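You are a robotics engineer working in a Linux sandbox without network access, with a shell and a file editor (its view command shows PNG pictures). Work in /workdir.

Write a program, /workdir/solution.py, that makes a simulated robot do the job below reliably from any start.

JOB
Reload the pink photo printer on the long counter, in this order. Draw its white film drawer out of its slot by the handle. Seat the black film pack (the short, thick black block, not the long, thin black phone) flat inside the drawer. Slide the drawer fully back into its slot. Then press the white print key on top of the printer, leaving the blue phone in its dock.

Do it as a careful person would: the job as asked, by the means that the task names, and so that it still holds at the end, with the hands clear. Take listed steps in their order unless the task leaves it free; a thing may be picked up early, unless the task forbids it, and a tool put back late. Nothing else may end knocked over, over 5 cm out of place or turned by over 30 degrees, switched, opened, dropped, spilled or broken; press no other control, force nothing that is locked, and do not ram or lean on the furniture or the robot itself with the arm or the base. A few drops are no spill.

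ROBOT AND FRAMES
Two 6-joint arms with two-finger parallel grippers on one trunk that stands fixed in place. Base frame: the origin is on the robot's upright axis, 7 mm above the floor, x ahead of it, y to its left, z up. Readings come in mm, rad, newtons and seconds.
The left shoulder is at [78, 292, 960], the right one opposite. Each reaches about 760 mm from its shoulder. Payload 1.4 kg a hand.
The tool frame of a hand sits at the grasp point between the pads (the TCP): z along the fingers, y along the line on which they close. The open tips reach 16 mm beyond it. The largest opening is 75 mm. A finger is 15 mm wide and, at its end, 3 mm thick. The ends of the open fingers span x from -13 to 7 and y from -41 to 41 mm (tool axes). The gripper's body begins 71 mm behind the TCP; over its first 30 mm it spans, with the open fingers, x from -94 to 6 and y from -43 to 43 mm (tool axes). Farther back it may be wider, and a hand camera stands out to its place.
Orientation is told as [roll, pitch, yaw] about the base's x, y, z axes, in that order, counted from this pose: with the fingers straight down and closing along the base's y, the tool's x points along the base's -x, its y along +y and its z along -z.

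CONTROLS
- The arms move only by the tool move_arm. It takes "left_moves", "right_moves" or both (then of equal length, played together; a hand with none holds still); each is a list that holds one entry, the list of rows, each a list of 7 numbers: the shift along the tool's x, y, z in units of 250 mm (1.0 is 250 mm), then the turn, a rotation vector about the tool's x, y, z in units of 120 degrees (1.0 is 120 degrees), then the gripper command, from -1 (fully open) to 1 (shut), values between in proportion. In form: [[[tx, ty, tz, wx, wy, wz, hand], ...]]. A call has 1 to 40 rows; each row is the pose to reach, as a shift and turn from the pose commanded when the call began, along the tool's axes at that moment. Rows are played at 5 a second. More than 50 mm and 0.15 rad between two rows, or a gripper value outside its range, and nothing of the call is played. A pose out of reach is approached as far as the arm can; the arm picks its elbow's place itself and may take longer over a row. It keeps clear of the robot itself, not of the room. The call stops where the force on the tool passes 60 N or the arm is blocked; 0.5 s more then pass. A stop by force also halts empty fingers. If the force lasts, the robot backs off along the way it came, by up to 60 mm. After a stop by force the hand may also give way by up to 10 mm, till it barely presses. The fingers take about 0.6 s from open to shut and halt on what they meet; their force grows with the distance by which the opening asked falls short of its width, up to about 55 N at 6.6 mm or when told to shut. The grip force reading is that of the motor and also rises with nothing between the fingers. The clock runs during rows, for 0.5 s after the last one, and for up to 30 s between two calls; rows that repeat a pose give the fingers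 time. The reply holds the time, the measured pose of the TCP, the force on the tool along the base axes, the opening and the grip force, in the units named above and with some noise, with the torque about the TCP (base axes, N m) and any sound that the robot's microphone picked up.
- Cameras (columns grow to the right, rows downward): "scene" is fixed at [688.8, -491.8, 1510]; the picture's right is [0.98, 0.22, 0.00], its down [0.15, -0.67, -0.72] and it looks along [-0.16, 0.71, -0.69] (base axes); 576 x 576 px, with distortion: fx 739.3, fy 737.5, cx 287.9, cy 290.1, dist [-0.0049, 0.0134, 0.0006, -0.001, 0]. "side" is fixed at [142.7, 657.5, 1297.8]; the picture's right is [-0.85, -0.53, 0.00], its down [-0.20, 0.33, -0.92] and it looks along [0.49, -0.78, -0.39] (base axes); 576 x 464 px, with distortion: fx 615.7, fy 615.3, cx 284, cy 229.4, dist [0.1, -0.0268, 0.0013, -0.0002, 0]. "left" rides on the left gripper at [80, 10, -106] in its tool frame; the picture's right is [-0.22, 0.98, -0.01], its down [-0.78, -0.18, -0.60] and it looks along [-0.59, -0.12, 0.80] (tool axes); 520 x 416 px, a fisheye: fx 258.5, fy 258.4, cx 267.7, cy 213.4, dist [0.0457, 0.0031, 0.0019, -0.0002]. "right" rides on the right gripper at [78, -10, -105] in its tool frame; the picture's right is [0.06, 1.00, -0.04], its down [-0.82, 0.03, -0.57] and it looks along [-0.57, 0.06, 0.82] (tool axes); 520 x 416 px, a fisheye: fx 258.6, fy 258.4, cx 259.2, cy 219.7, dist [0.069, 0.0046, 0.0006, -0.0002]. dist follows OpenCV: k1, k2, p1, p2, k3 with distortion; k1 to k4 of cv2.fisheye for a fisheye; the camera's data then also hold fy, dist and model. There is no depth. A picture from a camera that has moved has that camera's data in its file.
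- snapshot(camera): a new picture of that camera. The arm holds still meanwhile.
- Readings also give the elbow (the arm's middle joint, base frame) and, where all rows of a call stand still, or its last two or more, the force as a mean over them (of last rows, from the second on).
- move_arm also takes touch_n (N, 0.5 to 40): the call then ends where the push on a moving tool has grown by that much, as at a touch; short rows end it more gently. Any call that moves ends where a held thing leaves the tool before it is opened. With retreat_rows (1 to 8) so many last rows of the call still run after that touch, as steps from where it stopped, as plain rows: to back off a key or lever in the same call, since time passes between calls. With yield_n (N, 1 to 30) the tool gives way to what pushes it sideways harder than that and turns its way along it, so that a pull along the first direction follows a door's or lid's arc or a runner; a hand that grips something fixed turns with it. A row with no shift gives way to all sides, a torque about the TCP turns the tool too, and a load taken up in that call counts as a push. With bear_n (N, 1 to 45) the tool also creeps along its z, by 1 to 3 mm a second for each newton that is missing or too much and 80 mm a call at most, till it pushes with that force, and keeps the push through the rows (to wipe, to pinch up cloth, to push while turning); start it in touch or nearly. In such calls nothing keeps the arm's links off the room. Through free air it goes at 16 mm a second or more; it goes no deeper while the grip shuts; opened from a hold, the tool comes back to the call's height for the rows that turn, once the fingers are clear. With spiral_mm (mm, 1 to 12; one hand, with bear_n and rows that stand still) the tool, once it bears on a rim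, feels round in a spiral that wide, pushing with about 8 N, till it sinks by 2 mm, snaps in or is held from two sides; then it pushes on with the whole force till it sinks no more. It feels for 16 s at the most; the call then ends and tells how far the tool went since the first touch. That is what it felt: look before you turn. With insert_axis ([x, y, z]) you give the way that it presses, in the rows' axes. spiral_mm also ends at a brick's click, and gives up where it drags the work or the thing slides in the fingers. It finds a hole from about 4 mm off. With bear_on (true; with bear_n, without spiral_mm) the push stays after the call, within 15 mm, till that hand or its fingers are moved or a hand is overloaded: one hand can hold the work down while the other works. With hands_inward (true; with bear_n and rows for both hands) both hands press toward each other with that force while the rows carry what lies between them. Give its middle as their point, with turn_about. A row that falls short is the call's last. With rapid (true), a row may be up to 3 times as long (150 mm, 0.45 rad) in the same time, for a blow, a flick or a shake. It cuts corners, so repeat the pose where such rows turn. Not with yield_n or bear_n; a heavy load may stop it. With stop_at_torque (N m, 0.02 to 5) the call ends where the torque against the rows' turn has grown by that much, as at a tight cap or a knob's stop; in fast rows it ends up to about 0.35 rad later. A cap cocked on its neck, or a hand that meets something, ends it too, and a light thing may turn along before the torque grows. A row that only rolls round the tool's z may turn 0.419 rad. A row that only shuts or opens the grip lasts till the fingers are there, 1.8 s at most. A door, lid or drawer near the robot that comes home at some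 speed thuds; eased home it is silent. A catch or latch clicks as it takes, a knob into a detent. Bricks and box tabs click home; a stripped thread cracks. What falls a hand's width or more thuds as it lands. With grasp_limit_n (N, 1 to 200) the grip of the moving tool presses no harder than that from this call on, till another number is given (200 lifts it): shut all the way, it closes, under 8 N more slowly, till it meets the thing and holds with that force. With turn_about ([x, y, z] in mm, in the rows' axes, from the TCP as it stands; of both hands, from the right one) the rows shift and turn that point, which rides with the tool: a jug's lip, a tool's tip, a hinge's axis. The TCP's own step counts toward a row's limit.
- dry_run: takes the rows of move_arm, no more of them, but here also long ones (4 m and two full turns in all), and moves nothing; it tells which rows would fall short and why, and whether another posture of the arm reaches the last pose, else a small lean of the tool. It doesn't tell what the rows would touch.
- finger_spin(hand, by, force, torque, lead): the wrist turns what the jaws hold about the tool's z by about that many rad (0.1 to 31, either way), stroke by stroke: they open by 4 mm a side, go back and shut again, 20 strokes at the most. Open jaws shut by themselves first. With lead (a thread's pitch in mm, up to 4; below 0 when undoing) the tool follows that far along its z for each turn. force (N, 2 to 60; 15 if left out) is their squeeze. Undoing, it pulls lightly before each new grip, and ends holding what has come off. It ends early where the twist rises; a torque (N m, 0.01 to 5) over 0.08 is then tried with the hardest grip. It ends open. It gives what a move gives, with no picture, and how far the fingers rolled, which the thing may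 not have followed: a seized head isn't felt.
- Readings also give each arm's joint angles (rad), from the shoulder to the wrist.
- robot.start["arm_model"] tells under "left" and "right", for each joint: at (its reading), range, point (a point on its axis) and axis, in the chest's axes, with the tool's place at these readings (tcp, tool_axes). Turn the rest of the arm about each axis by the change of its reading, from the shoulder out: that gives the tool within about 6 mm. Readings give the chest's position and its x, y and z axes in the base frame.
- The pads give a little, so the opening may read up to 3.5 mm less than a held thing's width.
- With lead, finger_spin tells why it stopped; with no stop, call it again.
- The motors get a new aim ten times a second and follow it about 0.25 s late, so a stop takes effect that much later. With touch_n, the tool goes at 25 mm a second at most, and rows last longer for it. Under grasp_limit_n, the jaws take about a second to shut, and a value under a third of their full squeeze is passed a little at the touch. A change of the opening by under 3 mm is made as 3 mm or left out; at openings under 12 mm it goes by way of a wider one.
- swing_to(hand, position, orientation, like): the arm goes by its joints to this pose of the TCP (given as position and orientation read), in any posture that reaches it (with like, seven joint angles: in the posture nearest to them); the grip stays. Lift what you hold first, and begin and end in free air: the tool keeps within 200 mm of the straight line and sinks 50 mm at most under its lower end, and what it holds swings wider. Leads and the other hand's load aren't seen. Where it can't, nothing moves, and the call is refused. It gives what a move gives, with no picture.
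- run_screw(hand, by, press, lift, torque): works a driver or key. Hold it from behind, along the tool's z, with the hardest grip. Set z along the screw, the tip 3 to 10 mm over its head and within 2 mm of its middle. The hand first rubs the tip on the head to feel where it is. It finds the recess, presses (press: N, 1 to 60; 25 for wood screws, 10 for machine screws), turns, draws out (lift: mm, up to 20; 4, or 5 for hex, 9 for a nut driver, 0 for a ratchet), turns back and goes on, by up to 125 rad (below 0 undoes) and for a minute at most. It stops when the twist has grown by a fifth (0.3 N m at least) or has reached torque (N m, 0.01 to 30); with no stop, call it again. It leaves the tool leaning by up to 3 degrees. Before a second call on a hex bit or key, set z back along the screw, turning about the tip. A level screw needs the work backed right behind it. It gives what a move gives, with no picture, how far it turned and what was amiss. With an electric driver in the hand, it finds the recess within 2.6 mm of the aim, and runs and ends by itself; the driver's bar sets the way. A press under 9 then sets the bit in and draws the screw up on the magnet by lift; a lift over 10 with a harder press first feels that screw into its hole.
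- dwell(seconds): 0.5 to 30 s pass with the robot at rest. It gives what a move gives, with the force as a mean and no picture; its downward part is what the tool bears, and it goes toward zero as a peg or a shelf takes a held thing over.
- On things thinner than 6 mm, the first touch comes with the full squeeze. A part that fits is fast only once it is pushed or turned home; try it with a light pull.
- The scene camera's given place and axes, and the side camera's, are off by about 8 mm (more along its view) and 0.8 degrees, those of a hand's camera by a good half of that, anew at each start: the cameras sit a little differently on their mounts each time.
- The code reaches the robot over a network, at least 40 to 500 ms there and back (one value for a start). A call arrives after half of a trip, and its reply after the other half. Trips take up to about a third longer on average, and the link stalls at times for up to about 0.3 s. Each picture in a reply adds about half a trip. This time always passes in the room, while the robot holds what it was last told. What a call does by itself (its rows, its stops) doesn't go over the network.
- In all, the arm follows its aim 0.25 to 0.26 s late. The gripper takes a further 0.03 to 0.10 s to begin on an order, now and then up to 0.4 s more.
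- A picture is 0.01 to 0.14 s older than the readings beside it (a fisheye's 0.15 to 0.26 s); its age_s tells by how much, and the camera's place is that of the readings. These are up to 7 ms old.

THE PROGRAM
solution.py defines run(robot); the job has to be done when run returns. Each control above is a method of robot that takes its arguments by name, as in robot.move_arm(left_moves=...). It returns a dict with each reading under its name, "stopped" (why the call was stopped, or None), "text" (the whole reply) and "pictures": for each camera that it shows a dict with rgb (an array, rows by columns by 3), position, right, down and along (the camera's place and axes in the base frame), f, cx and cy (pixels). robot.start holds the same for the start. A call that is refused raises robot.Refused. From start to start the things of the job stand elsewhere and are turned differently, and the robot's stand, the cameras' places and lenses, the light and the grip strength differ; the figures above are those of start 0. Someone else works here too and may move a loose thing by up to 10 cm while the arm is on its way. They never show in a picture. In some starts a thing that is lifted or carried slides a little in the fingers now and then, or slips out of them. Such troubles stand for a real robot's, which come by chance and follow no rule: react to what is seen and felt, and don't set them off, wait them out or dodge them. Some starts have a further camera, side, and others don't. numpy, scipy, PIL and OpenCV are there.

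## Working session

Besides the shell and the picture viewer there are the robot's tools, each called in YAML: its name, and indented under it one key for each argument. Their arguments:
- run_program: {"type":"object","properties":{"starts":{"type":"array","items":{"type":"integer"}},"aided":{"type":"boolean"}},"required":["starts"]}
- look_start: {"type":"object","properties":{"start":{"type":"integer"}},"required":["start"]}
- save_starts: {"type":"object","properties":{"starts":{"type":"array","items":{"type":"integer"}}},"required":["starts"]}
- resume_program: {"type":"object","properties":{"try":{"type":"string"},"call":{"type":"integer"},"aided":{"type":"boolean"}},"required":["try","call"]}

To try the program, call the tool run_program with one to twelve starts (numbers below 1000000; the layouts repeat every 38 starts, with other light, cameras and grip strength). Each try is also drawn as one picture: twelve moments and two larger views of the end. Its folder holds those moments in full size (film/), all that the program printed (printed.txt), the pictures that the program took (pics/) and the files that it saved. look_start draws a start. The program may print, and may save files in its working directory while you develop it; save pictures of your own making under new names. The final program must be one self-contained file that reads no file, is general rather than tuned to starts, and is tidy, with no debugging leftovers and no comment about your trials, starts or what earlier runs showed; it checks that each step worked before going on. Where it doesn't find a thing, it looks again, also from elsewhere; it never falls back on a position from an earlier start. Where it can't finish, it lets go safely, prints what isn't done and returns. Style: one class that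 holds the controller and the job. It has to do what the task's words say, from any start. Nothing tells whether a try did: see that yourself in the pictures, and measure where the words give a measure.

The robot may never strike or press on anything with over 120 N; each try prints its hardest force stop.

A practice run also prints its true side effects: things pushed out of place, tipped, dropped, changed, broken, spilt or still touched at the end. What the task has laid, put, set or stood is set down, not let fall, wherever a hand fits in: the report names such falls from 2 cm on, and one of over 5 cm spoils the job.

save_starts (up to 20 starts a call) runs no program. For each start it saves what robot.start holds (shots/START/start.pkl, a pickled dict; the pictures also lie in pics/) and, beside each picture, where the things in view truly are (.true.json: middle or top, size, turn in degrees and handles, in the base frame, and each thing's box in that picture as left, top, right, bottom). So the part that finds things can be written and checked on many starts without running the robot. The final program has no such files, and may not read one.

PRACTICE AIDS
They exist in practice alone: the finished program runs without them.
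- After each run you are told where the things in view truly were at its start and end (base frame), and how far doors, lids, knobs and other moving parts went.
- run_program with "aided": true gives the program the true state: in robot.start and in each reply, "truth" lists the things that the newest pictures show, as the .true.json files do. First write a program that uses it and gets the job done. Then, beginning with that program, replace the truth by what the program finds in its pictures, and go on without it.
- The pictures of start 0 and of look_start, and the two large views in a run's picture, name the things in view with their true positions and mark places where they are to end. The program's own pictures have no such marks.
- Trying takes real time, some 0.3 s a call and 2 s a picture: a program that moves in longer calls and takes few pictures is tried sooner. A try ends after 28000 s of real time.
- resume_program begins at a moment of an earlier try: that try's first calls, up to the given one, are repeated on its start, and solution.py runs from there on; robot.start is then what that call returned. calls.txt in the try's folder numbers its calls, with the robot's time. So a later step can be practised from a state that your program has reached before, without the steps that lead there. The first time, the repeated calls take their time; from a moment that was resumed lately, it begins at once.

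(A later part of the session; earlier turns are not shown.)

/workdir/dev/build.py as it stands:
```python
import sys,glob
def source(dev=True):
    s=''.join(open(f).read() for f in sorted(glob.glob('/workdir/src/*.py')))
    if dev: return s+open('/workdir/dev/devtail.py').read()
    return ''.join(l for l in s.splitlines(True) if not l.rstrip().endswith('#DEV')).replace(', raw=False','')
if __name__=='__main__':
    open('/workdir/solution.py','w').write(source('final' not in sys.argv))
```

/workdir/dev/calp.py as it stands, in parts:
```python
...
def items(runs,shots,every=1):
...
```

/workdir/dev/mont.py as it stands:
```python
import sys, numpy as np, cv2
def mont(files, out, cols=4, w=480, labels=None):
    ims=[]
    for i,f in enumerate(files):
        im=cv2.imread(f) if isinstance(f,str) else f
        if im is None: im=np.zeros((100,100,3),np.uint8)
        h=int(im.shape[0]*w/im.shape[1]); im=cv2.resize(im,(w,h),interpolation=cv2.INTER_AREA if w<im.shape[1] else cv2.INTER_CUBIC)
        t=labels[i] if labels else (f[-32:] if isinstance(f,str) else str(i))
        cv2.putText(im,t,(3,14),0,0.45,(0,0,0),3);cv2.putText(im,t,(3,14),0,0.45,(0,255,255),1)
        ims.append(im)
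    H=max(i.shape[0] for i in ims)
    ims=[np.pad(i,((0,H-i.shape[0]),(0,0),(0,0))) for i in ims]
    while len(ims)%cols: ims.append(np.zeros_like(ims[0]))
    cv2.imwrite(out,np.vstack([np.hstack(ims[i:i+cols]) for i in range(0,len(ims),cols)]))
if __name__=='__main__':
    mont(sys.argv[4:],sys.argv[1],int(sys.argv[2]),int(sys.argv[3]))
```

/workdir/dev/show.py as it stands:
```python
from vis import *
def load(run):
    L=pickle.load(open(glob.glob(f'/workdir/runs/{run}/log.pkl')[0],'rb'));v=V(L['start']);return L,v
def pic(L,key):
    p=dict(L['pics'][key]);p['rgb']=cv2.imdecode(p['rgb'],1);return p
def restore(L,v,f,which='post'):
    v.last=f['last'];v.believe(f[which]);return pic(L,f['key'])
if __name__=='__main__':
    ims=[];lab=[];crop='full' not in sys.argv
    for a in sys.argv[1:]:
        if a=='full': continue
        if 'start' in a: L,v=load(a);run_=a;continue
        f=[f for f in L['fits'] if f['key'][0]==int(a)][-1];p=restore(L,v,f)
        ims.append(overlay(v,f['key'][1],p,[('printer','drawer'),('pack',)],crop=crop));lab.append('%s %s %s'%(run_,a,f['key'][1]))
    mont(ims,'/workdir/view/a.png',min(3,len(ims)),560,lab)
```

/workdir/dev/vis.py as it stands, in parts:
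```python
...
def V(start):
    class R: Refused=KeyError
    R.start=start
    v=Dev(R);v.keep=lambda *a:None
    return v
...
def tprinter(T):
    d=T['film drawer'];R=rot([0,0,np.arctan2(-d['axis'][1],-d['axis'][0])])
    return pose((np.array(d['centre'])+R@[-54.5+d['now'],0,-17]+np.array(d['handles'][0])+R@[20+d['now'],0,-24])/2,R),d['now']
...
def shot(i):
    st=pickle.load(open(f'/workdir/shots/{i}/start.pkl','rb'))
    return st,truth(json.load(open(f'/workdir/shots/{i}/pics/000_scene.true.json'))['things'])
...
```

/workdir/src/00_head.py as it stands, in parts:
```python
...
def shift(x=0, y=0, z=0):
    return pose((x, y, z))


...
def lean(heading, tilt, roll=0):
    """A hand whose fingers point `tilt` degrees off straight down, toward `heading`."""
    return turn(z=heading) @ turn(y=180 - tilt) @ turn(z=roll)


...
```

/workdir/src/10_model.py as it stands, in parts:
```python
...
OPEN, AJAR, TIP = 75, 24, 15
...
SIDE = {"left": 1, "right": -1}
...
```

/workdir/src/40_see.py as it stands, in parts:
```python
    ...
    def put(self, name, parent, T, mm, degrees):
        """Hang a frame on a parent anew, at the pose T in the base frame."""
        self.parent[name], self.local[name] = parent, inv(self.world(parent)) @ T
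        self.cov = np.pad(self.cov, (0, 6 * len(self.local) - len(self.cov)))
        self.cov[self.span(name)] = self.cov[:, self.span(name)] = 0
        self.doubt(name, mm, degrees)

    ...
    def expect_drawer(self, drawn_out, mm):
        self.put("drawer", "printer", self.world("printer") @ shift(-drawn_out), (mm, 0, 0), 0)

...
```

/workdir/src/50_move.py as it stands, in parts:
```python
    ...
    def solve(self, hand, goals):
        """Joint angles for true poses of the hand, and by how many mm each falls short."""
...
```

```bash
cd /workdir && sed -n 60,140p runs/009_start3/notes.txt | cut -c1-190
```

```text
36 68s     glide left [637.4 72.7 836.7] err [2.1 -2.8 0.20] 1.1 q 1.3 w 6.1
37 68s   fit left printer OK 0.81 349 P [702.5 73.3 806.7 1.6] out 37.0 arm [1.9 3.4 0.67]
38 70s     glide left [599.5 69.2 836.0] err [3.7 -0.77 -0.70] 0.86 q 1.6 w 6.1
39 70s   fit left printer OK 0.80 317 P [702.3 72.7 806.7 1.7] out 72.9 arm [1.9 3.7 1.4]
40 72s     glide left [565.1 67.7 836.0] err [1.7 0.10 -0.60] 0.45 q 1.7 w 6.1
41 72s   fit left printer OK 0.86 303 P [702.4 72.6 806.7 1.6] out 109.4 arm [1.9 3.8 1.8]
42 74s     grip left 20 w 20.2 moved [-1.9 2.9 -3.7]
43 76s     glide left [540.2 77.7 855.9] err [-0.67 0.24 -2.5] 0.17 q 1.9 w 20.2
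44 76s   fit left printer OK 0.89 277 P [702.4 72.6 806.7 1.6] out 109.5 arm [2.2 3.3 1.7]
44 76s   fit left pack OK 0.93 21 K counter [-166.8 -120.3 9.0] [-0.00 -0.00 -2.1]
44 76s ready 0.71 0.71 False
44 76s load left [-15.0 0.00 10.4] 38.0 4
44 76s travel left [509.3 -52.0 891.1] [-13 5]
46 82s   fit left printer OK 0.89 151 P [702.5 72.7 806.7 1.8] out 109.4 arm [2.5 7.1 1.9]
46 82s   fit left pack OK 0.87 78 K counter [-163.4 -119.8 9.0] [-0.00 -0.00 0.10]
47 84s     glide left [527.8 -52.8 853.1] err [1.4 -1.3 1.9] 0.47 q 0.90 w 75.0
48 85s     trim 1 err [0.23 -0.18 -0.02] 0.12
49 85s   fit left printer OK 0.76 109 P [702.4 73.0 806.7 2.1] out 109.1 arm [0.72 4.5 2.2]
49 85s   fit left pack OK 0.80 93 K counter [-163.1 -119.8 9.0] [-0.00 -0.00 -0.20]
50 86s     trim 1 err [-0.30 0.74 0.37] 0.66
51 86s   fit left printer OK 0.73 112 P [702.1 72.7 806.7 2.1] out 109.0 arm [0.61 3.8 2.5]
51 86s   fit left pack OK 0.81 95 K counter [-162.7 -119.6 9.0] [-0.00 -0.00 -0.10]
51 86s steer [0.64 0.65]
52 88s     glide left [528.9 -53.1 826.1] err [-0.28 -0.41 -1.4] 0.14 q 0.97 w 75.0
52 88s at pack [-0.29 -0.40 -1.4]
53 90s     grip left 0 w 63.4 moved [0.70 -0.60 0.70]
54 90s !! move_arm stopped in row 5 (left hand): the held thing left the tool; the commanded pose is now the measured one [stopped in row 5 (left hand): the held thing left the tool; the com
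55 93s     glide left [529.3 -54.1 853.4] err [0.30 -1.3 2.2] 0.26 q 0.89 w 12.4
56 93s   fit left printer OK 0.82 197 P [702.2 72.3 806.6 2.1] out 109.1 arm [0.59 6.4 -0.01]
56 93s   fit left pack OK 0.80 92 K counter [-165.5 -119.2 9.0] [-0.00 -0.00 0.40]
56 93s ready 0.71 0.71 False
56 93s load left [-15.0 0.00 10.4] 38.0 4
56 93s travel left [511.5 -54.7 891.1] [13]
58 96s   fit left printer OK 0.79 142 P [702.2 71.6 806.7 1.9] out 109.0 arm [2.2 4.9 1.8]
58 96s   fit left pack OK 0.85 82 K counter [-164.4 -119.9 9.0] [-0.00 -0.00 0.80]
59 97s     glide left [526.8 -54.3 853.1] err [-1.00 0.97 -4.0] 0.76 q 0.92 w 75.0
63 102s     trim 4 err [0.00 0.37 -0.01] 0.90
64 102s   fit left printer OK 0.75 111 P [702.1 71.5 806.7 2.1] out 109.0 arm [1.5 4.7 1.1]
64 102s   fit left pack OK 0.78 93 K counter [-163.9 -117.4 9.0] [-0.00 -0.00 0.20]
65 103s     trim 1 err [-1.3 -0.53 -0.83] 1.2
66 103s   fit left printer OK 0.78 110 P [701.7 71.0 806.6 2.0] out 108.9 arm [0.79 3.0 2.8]
66 103s   fit left pack OK 0.82 94 K counter [-163.1 -118.1 9.0] [-0.00 -0.00 0.30]
66 103s steer [2.0 1.0]
67 105s     glide left [527.9 -53.2 826.1] err [-0.69 0.56 -1.6] 0.36 q 0.98 w 74.9
67 105s at pack [-0.67 0.59 -1.6]
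68 107s     grip left 0 w 63.4 moved [-0.10 -1.0 0.40]
69 109s     glide left [527.1 -53.7 852.9] err [-1.2 2.0 -5.0] 0.57 q 0.94 w 63.4
69 109s travel left [620.3 68.6 881.9] [-22 -4 0]
71 113s     glide left [632.3 68.6 877.9] err [-2.2 0.52 -2.7] 0.34 q 0.87 w 63.4
72 114s     trim 1 err [1.1 0.42 0.74] 0.13
73 114s   fit left printer OK 0.81 209 P [701.8 71.4 806.6 2.0] out 108.8 arm [-1.3 -1.3 1.8]
73 114s   fit left pack OK 0.81 83 K left [-54.4 -4.2 62.8] [0.20 -3.1 0.20]
74 116s     trim 1 err [0.92 -0.13 -0.01] 1.1
75 116s   fit left printer OK 0.81 208 P [701.9 71.4 806.6 1.9] out 108.9 arm [-1.4 -1.3 1.9]
75 116s   fit left pack OK 0.81 84 K left [-52.6 0.04 63.1] [0.40 -2.9 0.40]
75 116s steer [0.78 1.2]
76 117s     glide left [632.5 69.3 861.2] err [-3.3 1.3 -9.7] 1.1 q 0.96 w 63.4
78 120s     trim 2 err [-0.24 0.19 0.17] 0.47
79 120s   fit left printer OK 0.77 232 P [701.9 71.3 806.6 1.9] out 108.9 arm [-1.7 -1.2 1.2]
79 120s   fit left pack OK 0.82 85 K left [-53.8 0.40 48.4] [0.40 -6.3 -0.10]
79 120s steer [1.0 2.3]
80 121s     glide left [632.8 69.2 848.1] err [0.57 0.64 -1.1] 0.33 q 0.85 w 63.4
81 121s   fit left printer OK 0.67 218 P [701.9 71.4 806.6 1.9] out 109.0 arm [-1.8 -1.4 2.5]
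81 121s   fit left pack OK 0.55 45 K left [-52.4 0.27 41.8] [0.20 -13.8 0.10]
82 123s     glide left [632.7 69.3 844.5] err [-1.3 1.0 0.46] 2.9 q 0.38 w 63.4
83 124s     trim 1 err [-0.85 0.65 0.66] 3.0
84 124s   fit left printer OK 0.63 253 P [702.7 70.6 806.6 1.9] out 109.1 arm [-3.8 2.8 -0.01]
84 124s   fit left pack OK 0.78 33 K left [-57.8 5.9 31.6] [-0.70 -4.0 0.30]
88 129s     trim 4 err [-2.2 -1.6 -3.9] 1.5
89 129s   fit left printer OK 0.66 255 P [702.8 70.2 806.6 1.8] out 109.1 arm [-4.2 5.2 -0.25]
89 129s   fit left pack OK 0.83 34 K left [-54.8 1.2 30.6] [-1.0 -4.0 0.30]
89 129s steer [4.9 1.00]
90 130s     glide left [633.6 68.2 836.5] err [5.0 2.2 0.97] 1.9 q 0.29 w 63.4
91 132s     grip left 72 w 72.2 moved [0.40 -0.50 0.30]
92 134s     glide left [639.0 69.8 877.7] err [-10.6 3.7 -18.9] 1.5 q 0.33 w 72.2
92 134s travel left [600.2 67.1 928.6] [9]
94 135s   fit left printer OK 0.78 367 P [702.7 70.2 806.5 1.6] out 109.2 arm [2.5 0.41 5.3]
94 135s SEATED? 0.72 0.28
94 135s travel left [534.1 77.3 895.6] [16]
96 140s   fit left printer OK 0.86 333 P [702.8 70.2 806.5 1.6] out 109.2 arm [2.2 0.78 1.4]
97 142s     glide left [553.2 72.0 850.9] err [-0.20 0.83 -2.7] 0.57 q 1.8 w 24.2
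```

```bash
cd /workdir/dev && python3 show.py 009_start4 113 115 128 009_start1 97 009_start6 112 009_start2 84 full; grep -n "fit\|steer" ../runs/009_start{1,2,6}/notes.txt | tail -0; for s in 1 2 6; do tail -16 ../runs/009_start$s/notes.txt | cut -c1-150; done
```

```text
93 134s touch 0.31
93 134s travel left [701.1 65.9 929.7] [-15 1]
95 137s   fit left printer OK 0.71 464 P [696.6 97.9 810.2 6.0] out 0.14 arm [-1.1 -0.27 2.0]
96 139s     glide left [720.4 59.2 897.0] err [-0.56 0.55 -0.48] 0.19 q 0.84 w 0.00
97 139s   fit left printer OK 0.70 520 P [696.5 97.8 810.2 6.0] out 0.19 arm [-0.61 0.47 2.5]
97 139s steer [1.4 0.06]
98 141s     glide left [720.2 59.1 887.0] err [0.77 0.31 -0.55] 0.27 q 0.85 w 0.00
99 141s !! move_arm None [heard: click]
99 142s     glide left [720.2 59.1 885.0] err [0.17 -0.59 -1.1] 0.20 q 0.85 w 0.00
99 142s key 1 [0.08 -0.63 -1.2] heard: click
100 143s     glide left [720.2 59.1 885.0] err [-0.03 -0.59 -1.2] 0.20 q 0.85 w 0.00
100 143s key 2.5 [-0.12 -0.61 -1.3] heard: click
101 145s     glide left [720.2 59.1 885.0] err [-0.73 -1.2 -2.3] 0.21 q 0.85 w 0.00
101 145s key 4.5 [-0.88 -1.1 -2.4] heard: click
102 147s     glide left [712.6 61.8 925.9] err [-0.13 1.3 -4.8] 0.51 q 0.87 w 0.00
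102 147s travel left [340.0 410.0 1010.0] [5]
80 144s touch 0.76
80 144s travel left [728.9 63.3 919.7] [-12 -2]
82 147s   fit left printer OK 0.77 427 P [730.5 96.5 806.1 1.5] out 0.67 arm [0.87 7.8 0.48]
83 150s     glide left [749.5 55.6 890.7] err [-0.55 -1.1 1.00] 0.41 q 0.76 w 0.00
84 150s   fit left printer OK 0.76 419 P [730.4 96.5 806.1 1.5] out 0.85 arm [1.4 8.2 0.25]
84 150s steer [0.98 0.51]
85 152s     glide left [749.4 55.5 880.7] err [1.3 -1.8 5.1] 0.71 q 0.75 w 0.00
86 152s !! move_arm None [heard: click]
86 154s     glide left [749.4 55.5 878.7] err [-0.03 -0.71 -0.73] 0.31 q 0.76 w 0.00
86 154s key 1 [-0.03 -0.75 -0.67] heard: click
87 155s     glide left [749.4 55.5 878.7] err [-0.33 0.09 -2.1] 0.09 q 0.77 w 0.00
87 155s key 2.5 [-0.34 0.08 -2.1] heard: click
88 156s     glide left [749.4 55.5 878.7] err [-1.2 -0.91 -3.3] 0.34 q 0.76 w 0.00
88 156s key 4.5 [-1.3 -0.91 -3.4] heard: click
89 159s     glide left [740.9 58.5 918.1] err [-1.2 0.99 -7.1] 0.82 q 0.85 w 0.00
89 159s travel left [340.0 410.0 1010.0] [3]
110 169s   fit right printer OK 0.81 343 P [738.7 -13.4 803.7 -0.12] out 1.1 arm [-2.2 -10.4 -14.5]
111 171s     glide right [755.9 -64.3 887.3] err [-0.69 0.51 0.74] 0.13 q 0.81 w 0.00
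112 171s   fit right printer OK 0.84 318 P [738.6 -13.3 803.7 0.04] out 1.3 arm [-2.1 -11.3 -15.2]
112 171s steer [0.92 0.40]
113 174s     glide right [756.0 -64.1 877.3] err [-0.36 -0.14 0.87] 0.26 q 0.80 w 0.00
114 175s     glide right [756.0 -64.1 875.3] err [-0.06 -0.34 1.4] 0.19 q 0.80 w 0.00
114 175s key 1 [-0.05 -0.34 1.4] 
115 176s     glide right [756.0 -64.1 875.3] err [-0.26 -0.04 -1.6] 0.21 q 0.81 w 0.00
115 176s key 2.5 [-0.27 0.02 -1.6] 
116 176s !! move_arm None [heard: click]
116 178s     glide right [756.0 -64.1 875.3] err [-1.5 0.76 -4.0] 0.51 q 0.81 w 0.00
116 178s key 4.5 [-1.5 0.83 -4.1] heard: click
117 179s     glide right [756.0 -64.1 875.3] err [-1.7 0.76 -5.7] 0.89 q 0.80 w 0.00
117 179s key 7 [-1.8 0.84 -5.9] heard: click
118 181s     glide right [747.2 -67.0 914.1] err [-1.9 0.15 -7.2] 0.95 q 0.90 w 0.00
118 181s travel right [340.0 -410.0 1010.0] [1]
```

View /workdir/view/a.png

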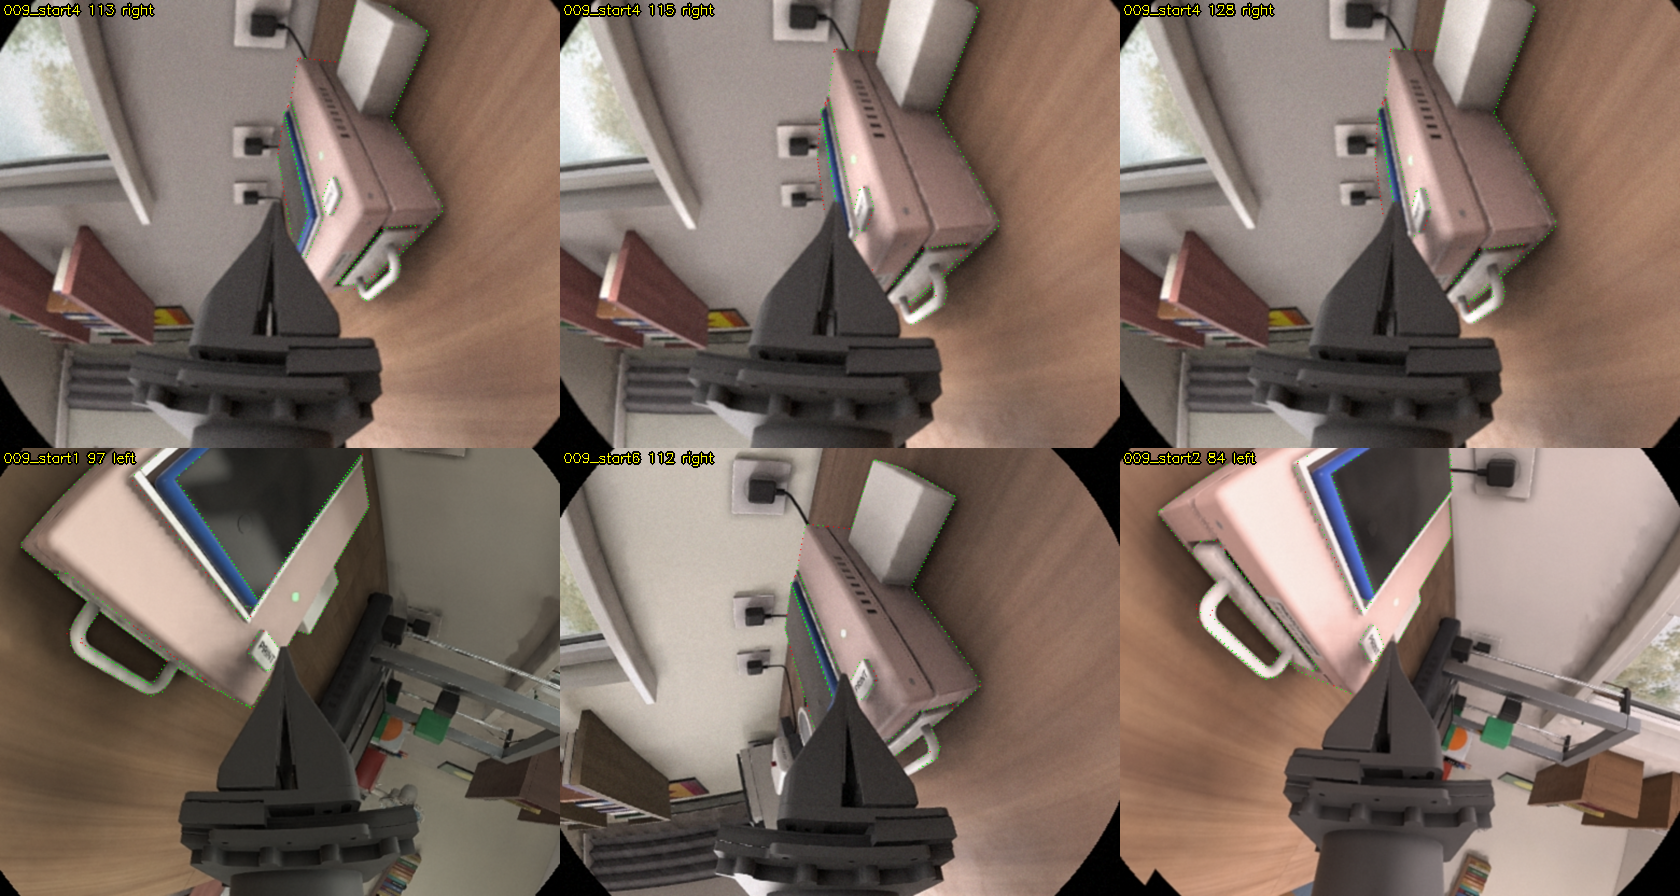

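```bash
cd /workdir/dev && python3 show.py 009_start1 78 009_start2 65 009_start3 94 009_start4 92 009_start5 66 009_start6 78; cp ../view/a.png ../view/b.png; python3 show.py 009_start3 73 75 79 81 84 89 full
```

```text
(no output)
```

View /workdir/view/b.png

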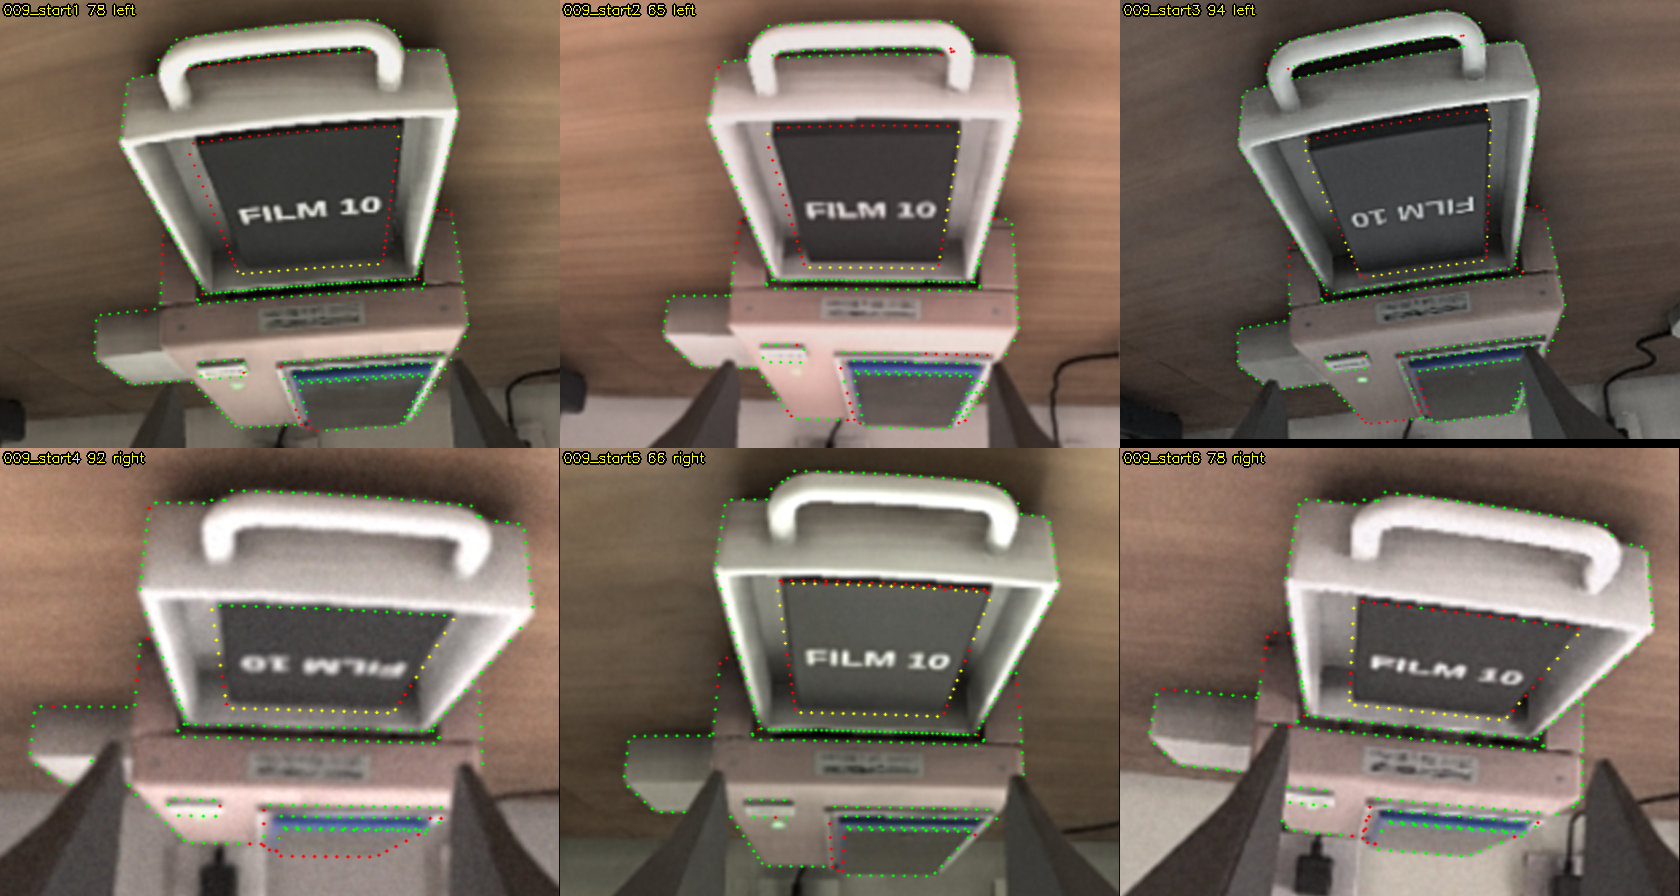

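View /workdir/view/a.png

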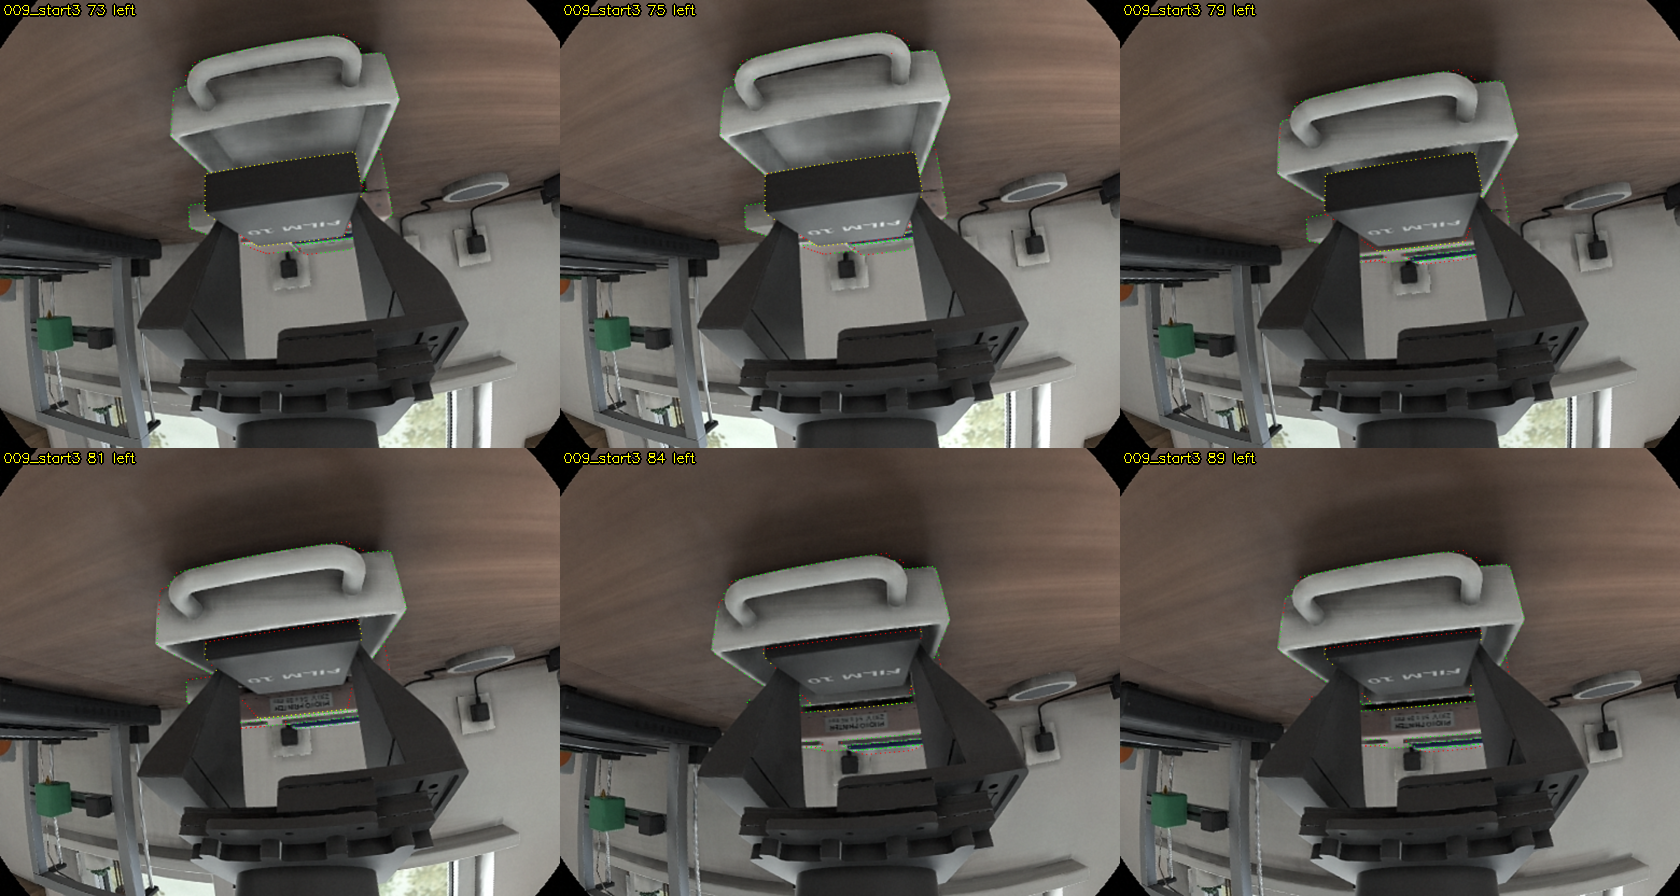

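```bash
cd /workdir && for s in 6 2 1; do n=$(grep -n "SEATED?" runs/009_start$s/notes.txt | cut -d: -f1); sed -n "$((n+1)),$((n+42))p" runs/009_start$s/notes.txt | sed '/touch/,$d' | cut -c1-130; echo; done
```

```text
78 124s travel right [566.0 -40.6 882.9] [-9 -2]
80 131s   fit right printer OK 0.82 341 P [737.3 -11.2 803.7 1.1] out 109.9 arm [-5.2 -12.3 -12.0]
81 133s     glide right [586.0 -26.9 843.1] err [-1.6 0.56 -0.09] 0.32 q 1.7 w 24.1
82 133s   fit right printer OK 0.82 339 P [737.2 -11.0 803.7 1.2] out 110.0 arm [-4.8 -13.4 -12.7]
82 133s steer [1.4 0.50]
83 135s     glide right [601.7 -16.8 831.4] err [-0.95 0.47 -1.6] 0.18 q 1.6 w 24.1
83 135s at handle [-0.36 1.9 0.40]
84 137s     grip right 0 w 6.3 moved [1.0 -0.10 1.4]
85 140s     glide right [641.8 -15.6 831.2] err [3.0 -2.7 0.30] 0.53 q 1.4 w 5.9
86 140s   fit right printer OK 0.80 296 P [737.8 -12.3 803.7 0.57] out 68.6 arm [-5.5 -11.8 -13.2]
87 142s     glide right [684.1 -16.3 831.0] err [-1.00 -0.50 0.10] 0.23 q 1.1 w 5.9
88 142s   fit right printer OK 0.75 286 P [737.8 -12.6 803.7 0.59] out 29.5 arm [-5.4 -11.6 -13.2]
89 142s !! move_arm None [heard: thud]
89 145s     glide right [713.6 -16.3 831.1] err [-1.2 -0.02 0.60] 0.13 q 0.84 w 5.9
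90 145s   fit right printer OK 0.76 307 P [737.9 -12.3 803.7 0.40] out 0.18 arm [-5.5 -11.8 -13.9]
91 147s     grip right 20 w 19.9 moved [-2.7 0.50 -5.7]
92 149s     glide right [684.6 -31.9 843.9] err [-1.6 -0.93 -4.2] 0.56 q 1.2 w 19.9
93 149s   fit right printer OK 0.70 365 P [737.9 -12.3 803.7 0.51] out 2.2 arm [-5.6 -11.8 -14.3]
93 149s travel right [675.1 -37.9 884.3] [11]
95 151s   fit right printer OK 0.73 365 P [737.9 -12.3 803.7 0.51] out 2.3 arm [-5.4 -11.8 -13.4]
96 153s     glide right [694.7 -25.4 843.8] err [0.19 -0.61 0.52] 0.08 q 1.0 w 24.1
97 153s   fit right printer OK 0.68 402 P [737.8 -12.1 803.7 0.70] out 2.3 arm [-4.7 -13.7 -12.8]
98 155s     trim 1 err [0.02 -0.30 0.80] 0.20
99 155s   fit right printer OK 0.65 407 P [737.7 -11.2 803.7 0.80] out 2.3 arm [-4.2 -14.9 -12.6]
100 156s     trim 1 err [-0.52 -0.13 -0.83] 0.19
101 156s   fit right printer OK 0.64 392 P [737.7 -11.1 803.7 0.74] out 2.3 arm [-4.2 -15.0 -13.0]
101 156s steer [1.3 0.10]
102 159s     glide right [710.0 -14.5 831.6] err [-0.42 -0.15 0.13] 0.15 q 0.79 w 24.1
102 159s at handle [-0.05 0.15 -0.43]
103 161s     grip right 0 w 6.3 moved [0.20 0.10 0.90]
104 162s     glide right [713.1 -14.5 832.6] err [0.17 -2.7 -0.30] 0.33 q 0.74 w 5.9
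105 162s   fit right printer OK 0.77 364 P [738.7 -12.9 803.7 0.42] out -0.10 arm [-4.8 -13.6 -13.4]
106 164s     grip right 20 w 19.9 moved [-0.90 0.30 -2.0]
107 166s     glide right [687.3 -31.2 849.5] err [-1.1 -0.92 -4.4] 0.74 q 1.1 w 19.9
108 166s   fit right printer OK 0.80 369 P [738.7 -13.0 803.7 0.65] out 0.80 arm [-5.1 -12.8 -14.1]

65 118s travel left [562.1 110.9 894.0] [14]
67 124s   fit left printer OK 0.85 345 P [730.8 96.5 806.2 1.5] out 110.3 arm [-2.1 5.2 1.2]
68 127s     glide left [580.7 102.0 849.9] err [-0.16 0.52 -0.32] 0.33 q 1.8 w 24.5
69 127s   fit left printer OK 0.82 355 P [730.8 96.8 806.2 1.7] out 110.4 arm [-2.2 4.0 2.3]
69 127s steer [0.96 0.42]
70 129s     glide left [595.3 95.1 834.9] err [-0.03 -0.81 -0.86] 0.11 q 1.7 w 24.5
70 129s at handle [-0.58 -0.64 0.82]
71 132s     grip left 0 w 6.2 moved [0.10 -0.20 0.30]
72 134s     glide left [635.3 95.3 834.4] err [0.72 0.94 0.00] 0.45 q 1.5 w 6.0
73 134s   fit left printer OK 0.77 333 P [730.9 97.1 806.2 1.9] out 69.7 arm [-2.3 3.7 2.5]
74 137s     glide left [675.8 97.2 834.6] err [0.82 -0.25 0.20] 0.25 q 1.2 w 6.0
75 137s   fit left printer OK 0.74 356 P [730.9 96.8 806.2 2.0] out 28.7 arm [-2.3 3.9 2.4]
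76 137s !! move_arm None [heard: thud]
76 140s     glide left [706.3 98.2 834.7] err [-0.95 -0.32 0.50] 0.40 q 0.91 w 6.0
77 140s   fit left printer OK 0.79 369 P [730.8 96.6 806.2 1.9] out -0.15 arm [-2.3 4.0 1.8]
78 142s     grip left 20 w 20.2 moved [-0.50 -1.0 0.10]
79 144s     glide left [681.6 107.9 858.4] err [-1.0 -0.53 -4.1] 0.41 q 1.1 w 20.2
80 144s   fit left printer OK 0.80 356 P [730.8 96.6 806.2 1.8] out 0.30 arm [-2.5 4.0 1.4]

78 112s travel left [526.6 93.9 899.3] [16]
80 117s   fit left printer OK 0.85 372 P [696.3 97.9 810.2 5.3] out 110.1 arm [-0.72 0.73 2.3]
81 120s     glide left [546.1 90.0 854.6] err [-0.80 0.44 -0.97] 0.22 q 1.8 w 24.3
82 120s   fit left printer OK 0.80 384 P [696.4 98.3 810.2 5.5] out 110.2 arm [-1.4 -0.98 3.8]
82 120s steer [2.1 0.42]
83 122s     glide left [561.5 86.8 839.2] err [-0.90 -0.09 -1.1] 0.21 q 1.7 w 24.3
83 122s at handle [0.03 -1.4 0.17]
84 124s     grip left 0 w 6.1 moved [0.20 -1.2 1.2]
85 126s     glide left [600.6 89.3 839.2] err [1.3 0.89 0.20] 0.54 q 1.5 w 6.1
86 126s   fit left printer OK 0.73 363 P [696.7 98.1 810.2 5.5] out 69.6 arm [-1.7 -0.75 3.7]
87 128s     glide left [641.4 94.3 839.3] err [1.1 0.04 0.30] 0.33 q 1.3 w 6.1
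88 128s   fit left printer OK 0.69 396 P [696.7 98.0 810.2 5.6] out 28.4 arm [-1.7 -0.70 3.4]
89 128s !! move_arm None [heard: thud]
89 131s     glide left [671.8 97.3 839.3] err [-0.80 0.13 0.20] 0.17 q 1.1 w 6.1
90 131s   fit left printer OK 0.80 410 P [696.6 98.3 810.2 5.4] out -0.14 arm [-1.7 -0.85 2.9]
91 132s     grip left 20 w 20.2 moved [-0.30 -1.0 0.30]
92 134s     glide left [646.1 101.2 863.7] err [-0.56 0.65 -4.6] 0.44 q 1.3 w 20.2
93 134s   fit left printer OK 0.86 376 P [696.5 97.8 810.2 5.7] out -0.22 arm [-0.88 1.6 2.4]
```

```bash
cd /workdir/dev && cat > tkey.py <<'E'
from vis import *
for i in range(20):
    st,T=shot(i);v=V(st);P,now=tprinter(T)
    v.put('counter',None,shift(z=P[2,3]),0,0);v.put('printer','counter',P,0,0);v.expect_drawer(0,0)
    out=[]
    key=(P@shift(28,-46.3,66))[:3,3]
    for hand,side in SIDE.items():
        x,y=(key-v.arms[hand]['point'][0])[:2]
        poses=np.array([shift(*key)@shift(z=12)@lean(np.degrees(np.arctan2(y,x)),t,90*side)@shift(z=-TIP) for t in (50,56,62,68)])
        q,m=v.solve(hand,poses);out.append(' '.join('%.2f'%a if b<.5 else '-%3.0f'%b for a,b in zip(q[:,2],m)))
    print(i,key,' | '.join(out))
E
python3 tkey.py
```

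```text
0 [754.   47.9 859. ] - 21 0.52 0.81 0.96 | - 50 - 40 - 29 - 17
1 [724.9  52.3 871. ] 0.69 0.95 1.11 1.22 | - 33 - 20 0.54 0.78
2 [758.1  53.7 864. ] - 23 0.44 0.78 0.94 | - 54 - 45 - 35 - 25
3 [729.6  28.2 866. ] -  2 0.79 0.99 1.11 | - 28 - 12 0.68 0.87
4 [769.6  -9.3 871. ] - 48 - 38 - 27 - 13 | - 43 - 32 - 19 0.50
5 [725.5 -59.4 862. ] - 35 - 23 0.43 0.72 | 0.74 0.98 1.14 1.24
6 [768.7 -52.6 870. ] - 61 - 52 - 43 - 35 | - 32 - 18 0.58 0.80
7 [754.6 -95.8 861. ] - 66 - 58 - 50 - 43 | -  3 0.79 0.98 1.10
8 [761.   53.1 872. ] - 26 -  8 0.72 0.90 | - 56 - 47 - 37 - 28
9 [750.   58.8 866. ] - 15 0.66 0.90 1.03 | - 51 - 41 - 31 - 19
10 [744.5 -23.4 857. ] - 35 - 23 0.43 0.71 | - 21 0.52 0.81 0.96
11 [751.8  16.5 862. ] - 29 - 13 0.66 0.85 | - 39 - 27 - 10 0.64
12 [751.1 -79.8 862. ] - 58 - 49 - 40 - 32 | -  7 0.76 0.96 1.09
13 [744.4  39.7 865.5] - 17 0.64 0.88 1.02 | - 41 - 30 - 16 0.57
14 [768.9  13.4 857. ] - 41 - 30 - 16 0.56 | - 49 - 39 - 28 - 15
15 [737.3 107.  861. ] 0.80 1.02 1.17 1.27 | - 60 - 50 - 42 - 34
16 [757.4  20.4 869. ] - 32 - 19 0.57 0.79 | - 44 - 33 - 20 0.47
17 [744.5  -6.2 867.5] - 31 - 16 0.61 0.82 | - 27 - 10 0.70 0.88
18 [752.8 119.2 865. ] 0.59 0.89 1.06 1.17 | - 74 - 66 - 58 - 52
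19 [738.6 -41.6 873.5] - 38 - 27 -  9 0.66 | - 11 0.73 0.95 1.08
```

```bash
cd /workdir && head -48 runs/008_start0/notes.txt | cut -c1-140; for s in 1 2 3 4 5 6; do echo == $s; grep -n "ready\|transfer\|load \|search\|NO" runs/009_start$s/notes.txt | head -24| cut -c1-120; done
```

```text
0 0s   fit left left OK 0.58 111
0 0s   fit right right OK 0.59 107
0 0s search scene printer [0.89 0 0]
0 0s   found True P [710.8 101.7 796.8 3.4] out -0.00 K counter [-715.6 -59.3 -1800.0] [0.00 0.00 -3.4]
0 0s   fit scene printer OK 0.90 422 P [711.3 102.1 797.5 3.4] out 0.00
0 0s search scene pack [0.88 0.86 -0.28 -0.28 -0.28]
0 0s   found True P [714.0 98.8 798.8 3.3] out -0.00 K counter [-134.9 -15.8 9.0] [0.00 0.00 74.1]
0 0s   fit scene printer OK 0.90 422 P [714.1 99.0 799.2 3.3] out -0.00
0 0s   fit side printer OK 0.93 304 P [718.1 96.5 803.0 3.1] out 0.00
0 0s travel right [490.0 -170.0 1010.0] [35]
2 5s   fit right right OK 0.60 102
2 5s   fit right printer OK 0.76 162 P [718.8 97.6 801.2 3.1] out 0.00 arm [-3.4 -3.9 6.6]
2 5s   fit right pack OK 0.84 40 K counter [-137.6 -22.0 9.0] [0.00 0.00 74.7]
2 5s travel left [490.0 170.0 1010.0] [159]
4 8s   fit left left OK 0.61 111
4 8s   fit left printer OK 0.85 245 P [720.0 97.3 800.4 3.0] out 0.00 arm [-6.7 3.4 1.2]
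4 8s   fit left pack OK 0.83 54 K counter [-136.2 -15.0 9.0] [0.00 0.00 73.2]
4 8s ready 67.4 0.79 True
4 8s transfer 3.3 right [-12.0 0.00 14.6] 45.6
4 8s travel left [340.0 410.0 1010.0] [138]
5 13s travel right [578.3 48.3 888.3] [11]
7 17s   fit right printer OK 0.80 305 P [720.1 96.6 799.8 3.0] out -0.00 arm [-4.1 -5.1 3.9]
7 17s   fit right pack NO 0.08 90 K counter [-136.3 -15.0 9.0] [-0.00 0.00 73.2]
8 17s   fit right printer OK 0.80 304 P [720.2 96.2 799.8 3.0] out 0.00 arm [-4.3 -5.0 4.0]
8 17s   fit right pack NO 0.08 99 K counter [-136.3 -14.7 9.0] [0.00 -0.00 73.2]
9 17s   fit right printer OK 0.81 305 P [720.1 96.1 799.8 3.0] out 0.00 arm [-4.2 -4.9 3.9]
9 17s search right pack [0 -0.28 -0.28 -0.28 -0.28]
9 17s   found False P [720.1 96.1 799.8 3.0] out 0.00 K counter [-136.2 -14.6 9.0] [-0.00 0.00 73.2]
10 17s   fit scene printer OK 0.89 421 P [719.7 96.6 799.9 3.0] out 0.00
10 17s search scene pack [0.78 0.76 -0.28 -0.28 -0.28]
10 17s   found True P [720.6 94.7 800.0 3.0] out 0.00 K counter [-86.4 -58.6 9.0] [0.00 -0.00 72.8]
10 17s ready 111.7 0.79 True
10 17s transfer 77.3 right [-25.0 0.00 14.6] 45.6
10 17s touch 0.16
10 17s travel right [340.0 -410.0 1010.0] [-50 -50 -52 -51 -45]
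11 28s travel left [630.1 35.0 885.7] [6]
13 35s   fit left printer OK 0.87 223 P [720.6 94.6 800.0 3.0] out 0.00 arm [-6.0 7.9 1.6]
13 35s   fit left pack OK 0.90 115 K counter [-87.9 -58.4 9.0] [0.00 -0.00 72.4]
14 38s     glide left [628.4 34.8 845.8] err [-0.58 0.83 -0.60] 0.11 q 0.84 w 0.00
15 38s   fit left printer OK 0.80 169 P [720.4 94.3 800.0 3.0] out 0.00 arm [-6.4 8.6 3.1]
15 38s   fit left pack OK 0.85 98 K counter [-88.3 -58.5 9.0] [0.00 -0.00 72.8]
15 38s steer [2.2 0.11]
16 40s     glide left [627.9 34.5 830.8] err [-0.76 0.66 4.2] 0.52 q 0.87 w 0.00
17 41s     glide left [627.9 34.5 830.8] err [-0.76 0.96 3.2] 0.20 q 0.85 w 0.00
18 46s     glide left [545.4 -40.9 830.8] err [5.6 0.06 4.5] 1.4 q 1.1 w 0.00
19 48s     grip left 0 w 0.00 moved [1.7 1.5 1.2]
20 50s     glide left [545.4 -40.9 885.8] err [-0.49 1.3 -4.3] 0.20 q 0.98 w 0.00
21 50s   fit left pack OK 0.88 97 K counter [-166.4 -128.6 9.0] [0.00 -0.00 72.1]
== 1
3:0 0s search scene printer [0.89 0 0 0] [0.89 0 0 0]
6:0 0s search scene pack [0.91 0.86 -0.28 -0.28 -0.28] [-0.28 -0.28 -0.28 -0.28 -0.28]
18:4 7s ready 9.3 0.67 True
19:4 7s transfer 1.8 left [-25.0 0.00 9.8] 45.0
44:24 40s ready 0.62 0.62 False
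65:39 63s ready 0.62 0.62 False
66:39 63s load left [-15.0 0.00 10.7] 34.0 4
== 2
3:0 0s search scene printer [0.88 0 0 0] [0.88 0 0 0]
6:0 0s search scene pack [0.83 0.80 0.23 -0.28 -0.28] [-0.28 -0.28 -0.28 -0.28 -0.28]
18:4 9s ready 112.0 0.79 False
19:4 9s transfer 1.3 right [0.00 0.00 9.8] 45.0
44:23 44s ready 0.79 0.79 False
65:41 79s ready 0.79 0.79 False
66:41 79s load left [-15.0 0.00 9.6] 46.0 0
== 3
3:0 0s search scene printer [0.88 0] [0.88 0]
6:0 0s search scene pack [0.89 0.85 -0.28 -0.28 -0.28] [-0.28 -0.28 -0.28 -0.28 -0.28]
18:4 9s ready 0.79 0.71 True
19:4 9s transfer 0.36 right [0.00 0.00 10.6] 35.0
40:23 41s   fit right printer NO 0.55 97 P [704.7 75.3 806.7 1.9] out -0.00 arm [-5.5 -17.4 2.1]
41:23 41s   fit right printer NO 0.53 102 P [704.7 75.3 806.7 1.9] out -0.00 arm [-5.5 -17.4 2.1]
48:27 46s ready 0.71 0.71 False
70:44 76s ready 0.71 0.71 False
71:44 76s load left [-15.0 0.00 10.4] 38.0 4
90:56 93s ready 0.71 0.71 False
91:56 93s load left [-15.0 0.00 10.4] 38.0 4
== 4
3:0 0s search scene printer [0.89 0 0] [0.89 0 0]
6:0 0s search scene pack [0.89 0.84 0.32 0.28 0.26] [-0.28 -0.28 -0.28 -0.28 -0.28]
18:4 8s ready 6.3 2.9 False
19:4 8s transfer 0.45 right [0.00 0.00 11.0] 25.0
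43:22 41s ready 2.9 2.9 False
66:44 77s ready 1.8 1.8 False
67:44 77s load left [-22.0 0.00 9.6] 46.0 4
70:46 82s   fit left pack NO 0.09 74 K counter [-181.8 -126.8 9.0] [0.00 0.00 -27.4]
72:47 82s   fit left pack NO 0.42 55 K counter [-181.7 -126.5 9.0] [0.00 0.00 -27.4]
74:48 82s search left pack [0.87 0.79 0.58 0.55 0.29] [-0.28 0.58 0.55 -0.28 0.29]
76:48 82s ready 5.3 2.7 False
77:48 82s load right [-29.0 0.00 9.6] 46.0 8
== 5
3:0 0s search scene printer [0.89 0 0] [0.89 0 0]
6:0 0s search scene pack [0.36 0.23 -0.28 -0.28 -0.28] [-0.28 -0.28 -0.28 -0.28 -0.28]
9:0 0s search side pack [0.82 0.81 0.35 0.29 0.25] [-0.28 0.82 0.81 -0.28 -0.28]
21:4 8s ready 11.1 0.88 True
22:4 8s transfer 1.4 right [0.00 0.00 9.8] 45.0
43:18 33s ready 0.87 0.87 False
68:35 58s ready 0.87 0.87 False
69:35 58s load right [-15.0 0.00 9.1] 50.0 0
112:68 100s search right pack [0.76 0.51 0.47 0.42 0.31] [0.76 0.51 0.47 0.30 0.31]
114:68 100s ready 3.8 0.87 True
115:68 100s load right [-15.0 0.00 9.1] 50.0 0
120:72 104s search right pack [0.64 0.48 0.41 0.32 0.24] [0.64 0.48 -0.28 0.24 0.32]
122:72 104s ready 11.0 0.88 True
123:72 104s transfer 11.4 left [-25.0 0.00 14.6] 45.6
129:76 115s search right pack [0.80 0.71 0.70 0.66 0.62] [0.66 0.70 0.71 0.62 0.80]
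131:76 115s ready 2.1 0.89 True
132:76 115s load left [-15.0 0.00 9.1] 50.0 0
138:81 130s search left pack [0.75 0.45 0.39 0.36 0.33] [0.75 0.45 0.39 0.33 0.36]
140:81 130s ready 4.6 0.87 True
141:81 130s transfer 5.4 right [-12.0 0.00 14.6] 45.6
147:86 144s search right pack [0.72 0.71 0.46 0.35 -0.28] [0.71 0.46 0.72 -0.28 0.35]
149:86 144s ready 4.5 0.87 True
150:86 144s transfer 4.0 right [-12.0 0.00 10.6] 35.0
155:90 150s search right pack [0.67 0.48 0.47 0.44 0.38] [0.67 0.47 0.38 0.30 0.28]
== 6
3:0 0s   fit scene printer NO 0.06 89 P [0.00 0.00 -1000.0 0.00] out -0.00
4:0 0s   fit scene printer NO 0.06 93 P [0.00 0.00 -1000.0 0.00] out -0.00
5:0 0s search scene printer [0.89 0] [0.89 0]
8:0 0s search scene pack [0.92 0.87 0.79 0.24 0.22] [-0.28 -0.28 -0.28 -0.28 -0.28]
20:4 8s ready 2.8 2.8 True
21:4 8s transfer 1.0 right [0.00 0.00 10.6] 35.0
43:20 39s ready 2.7 2.7 False
65:36 66s ready 2.7 2.7 False
66:36 66s load right [-29.0 0.00 9.6] 46.0 4
```

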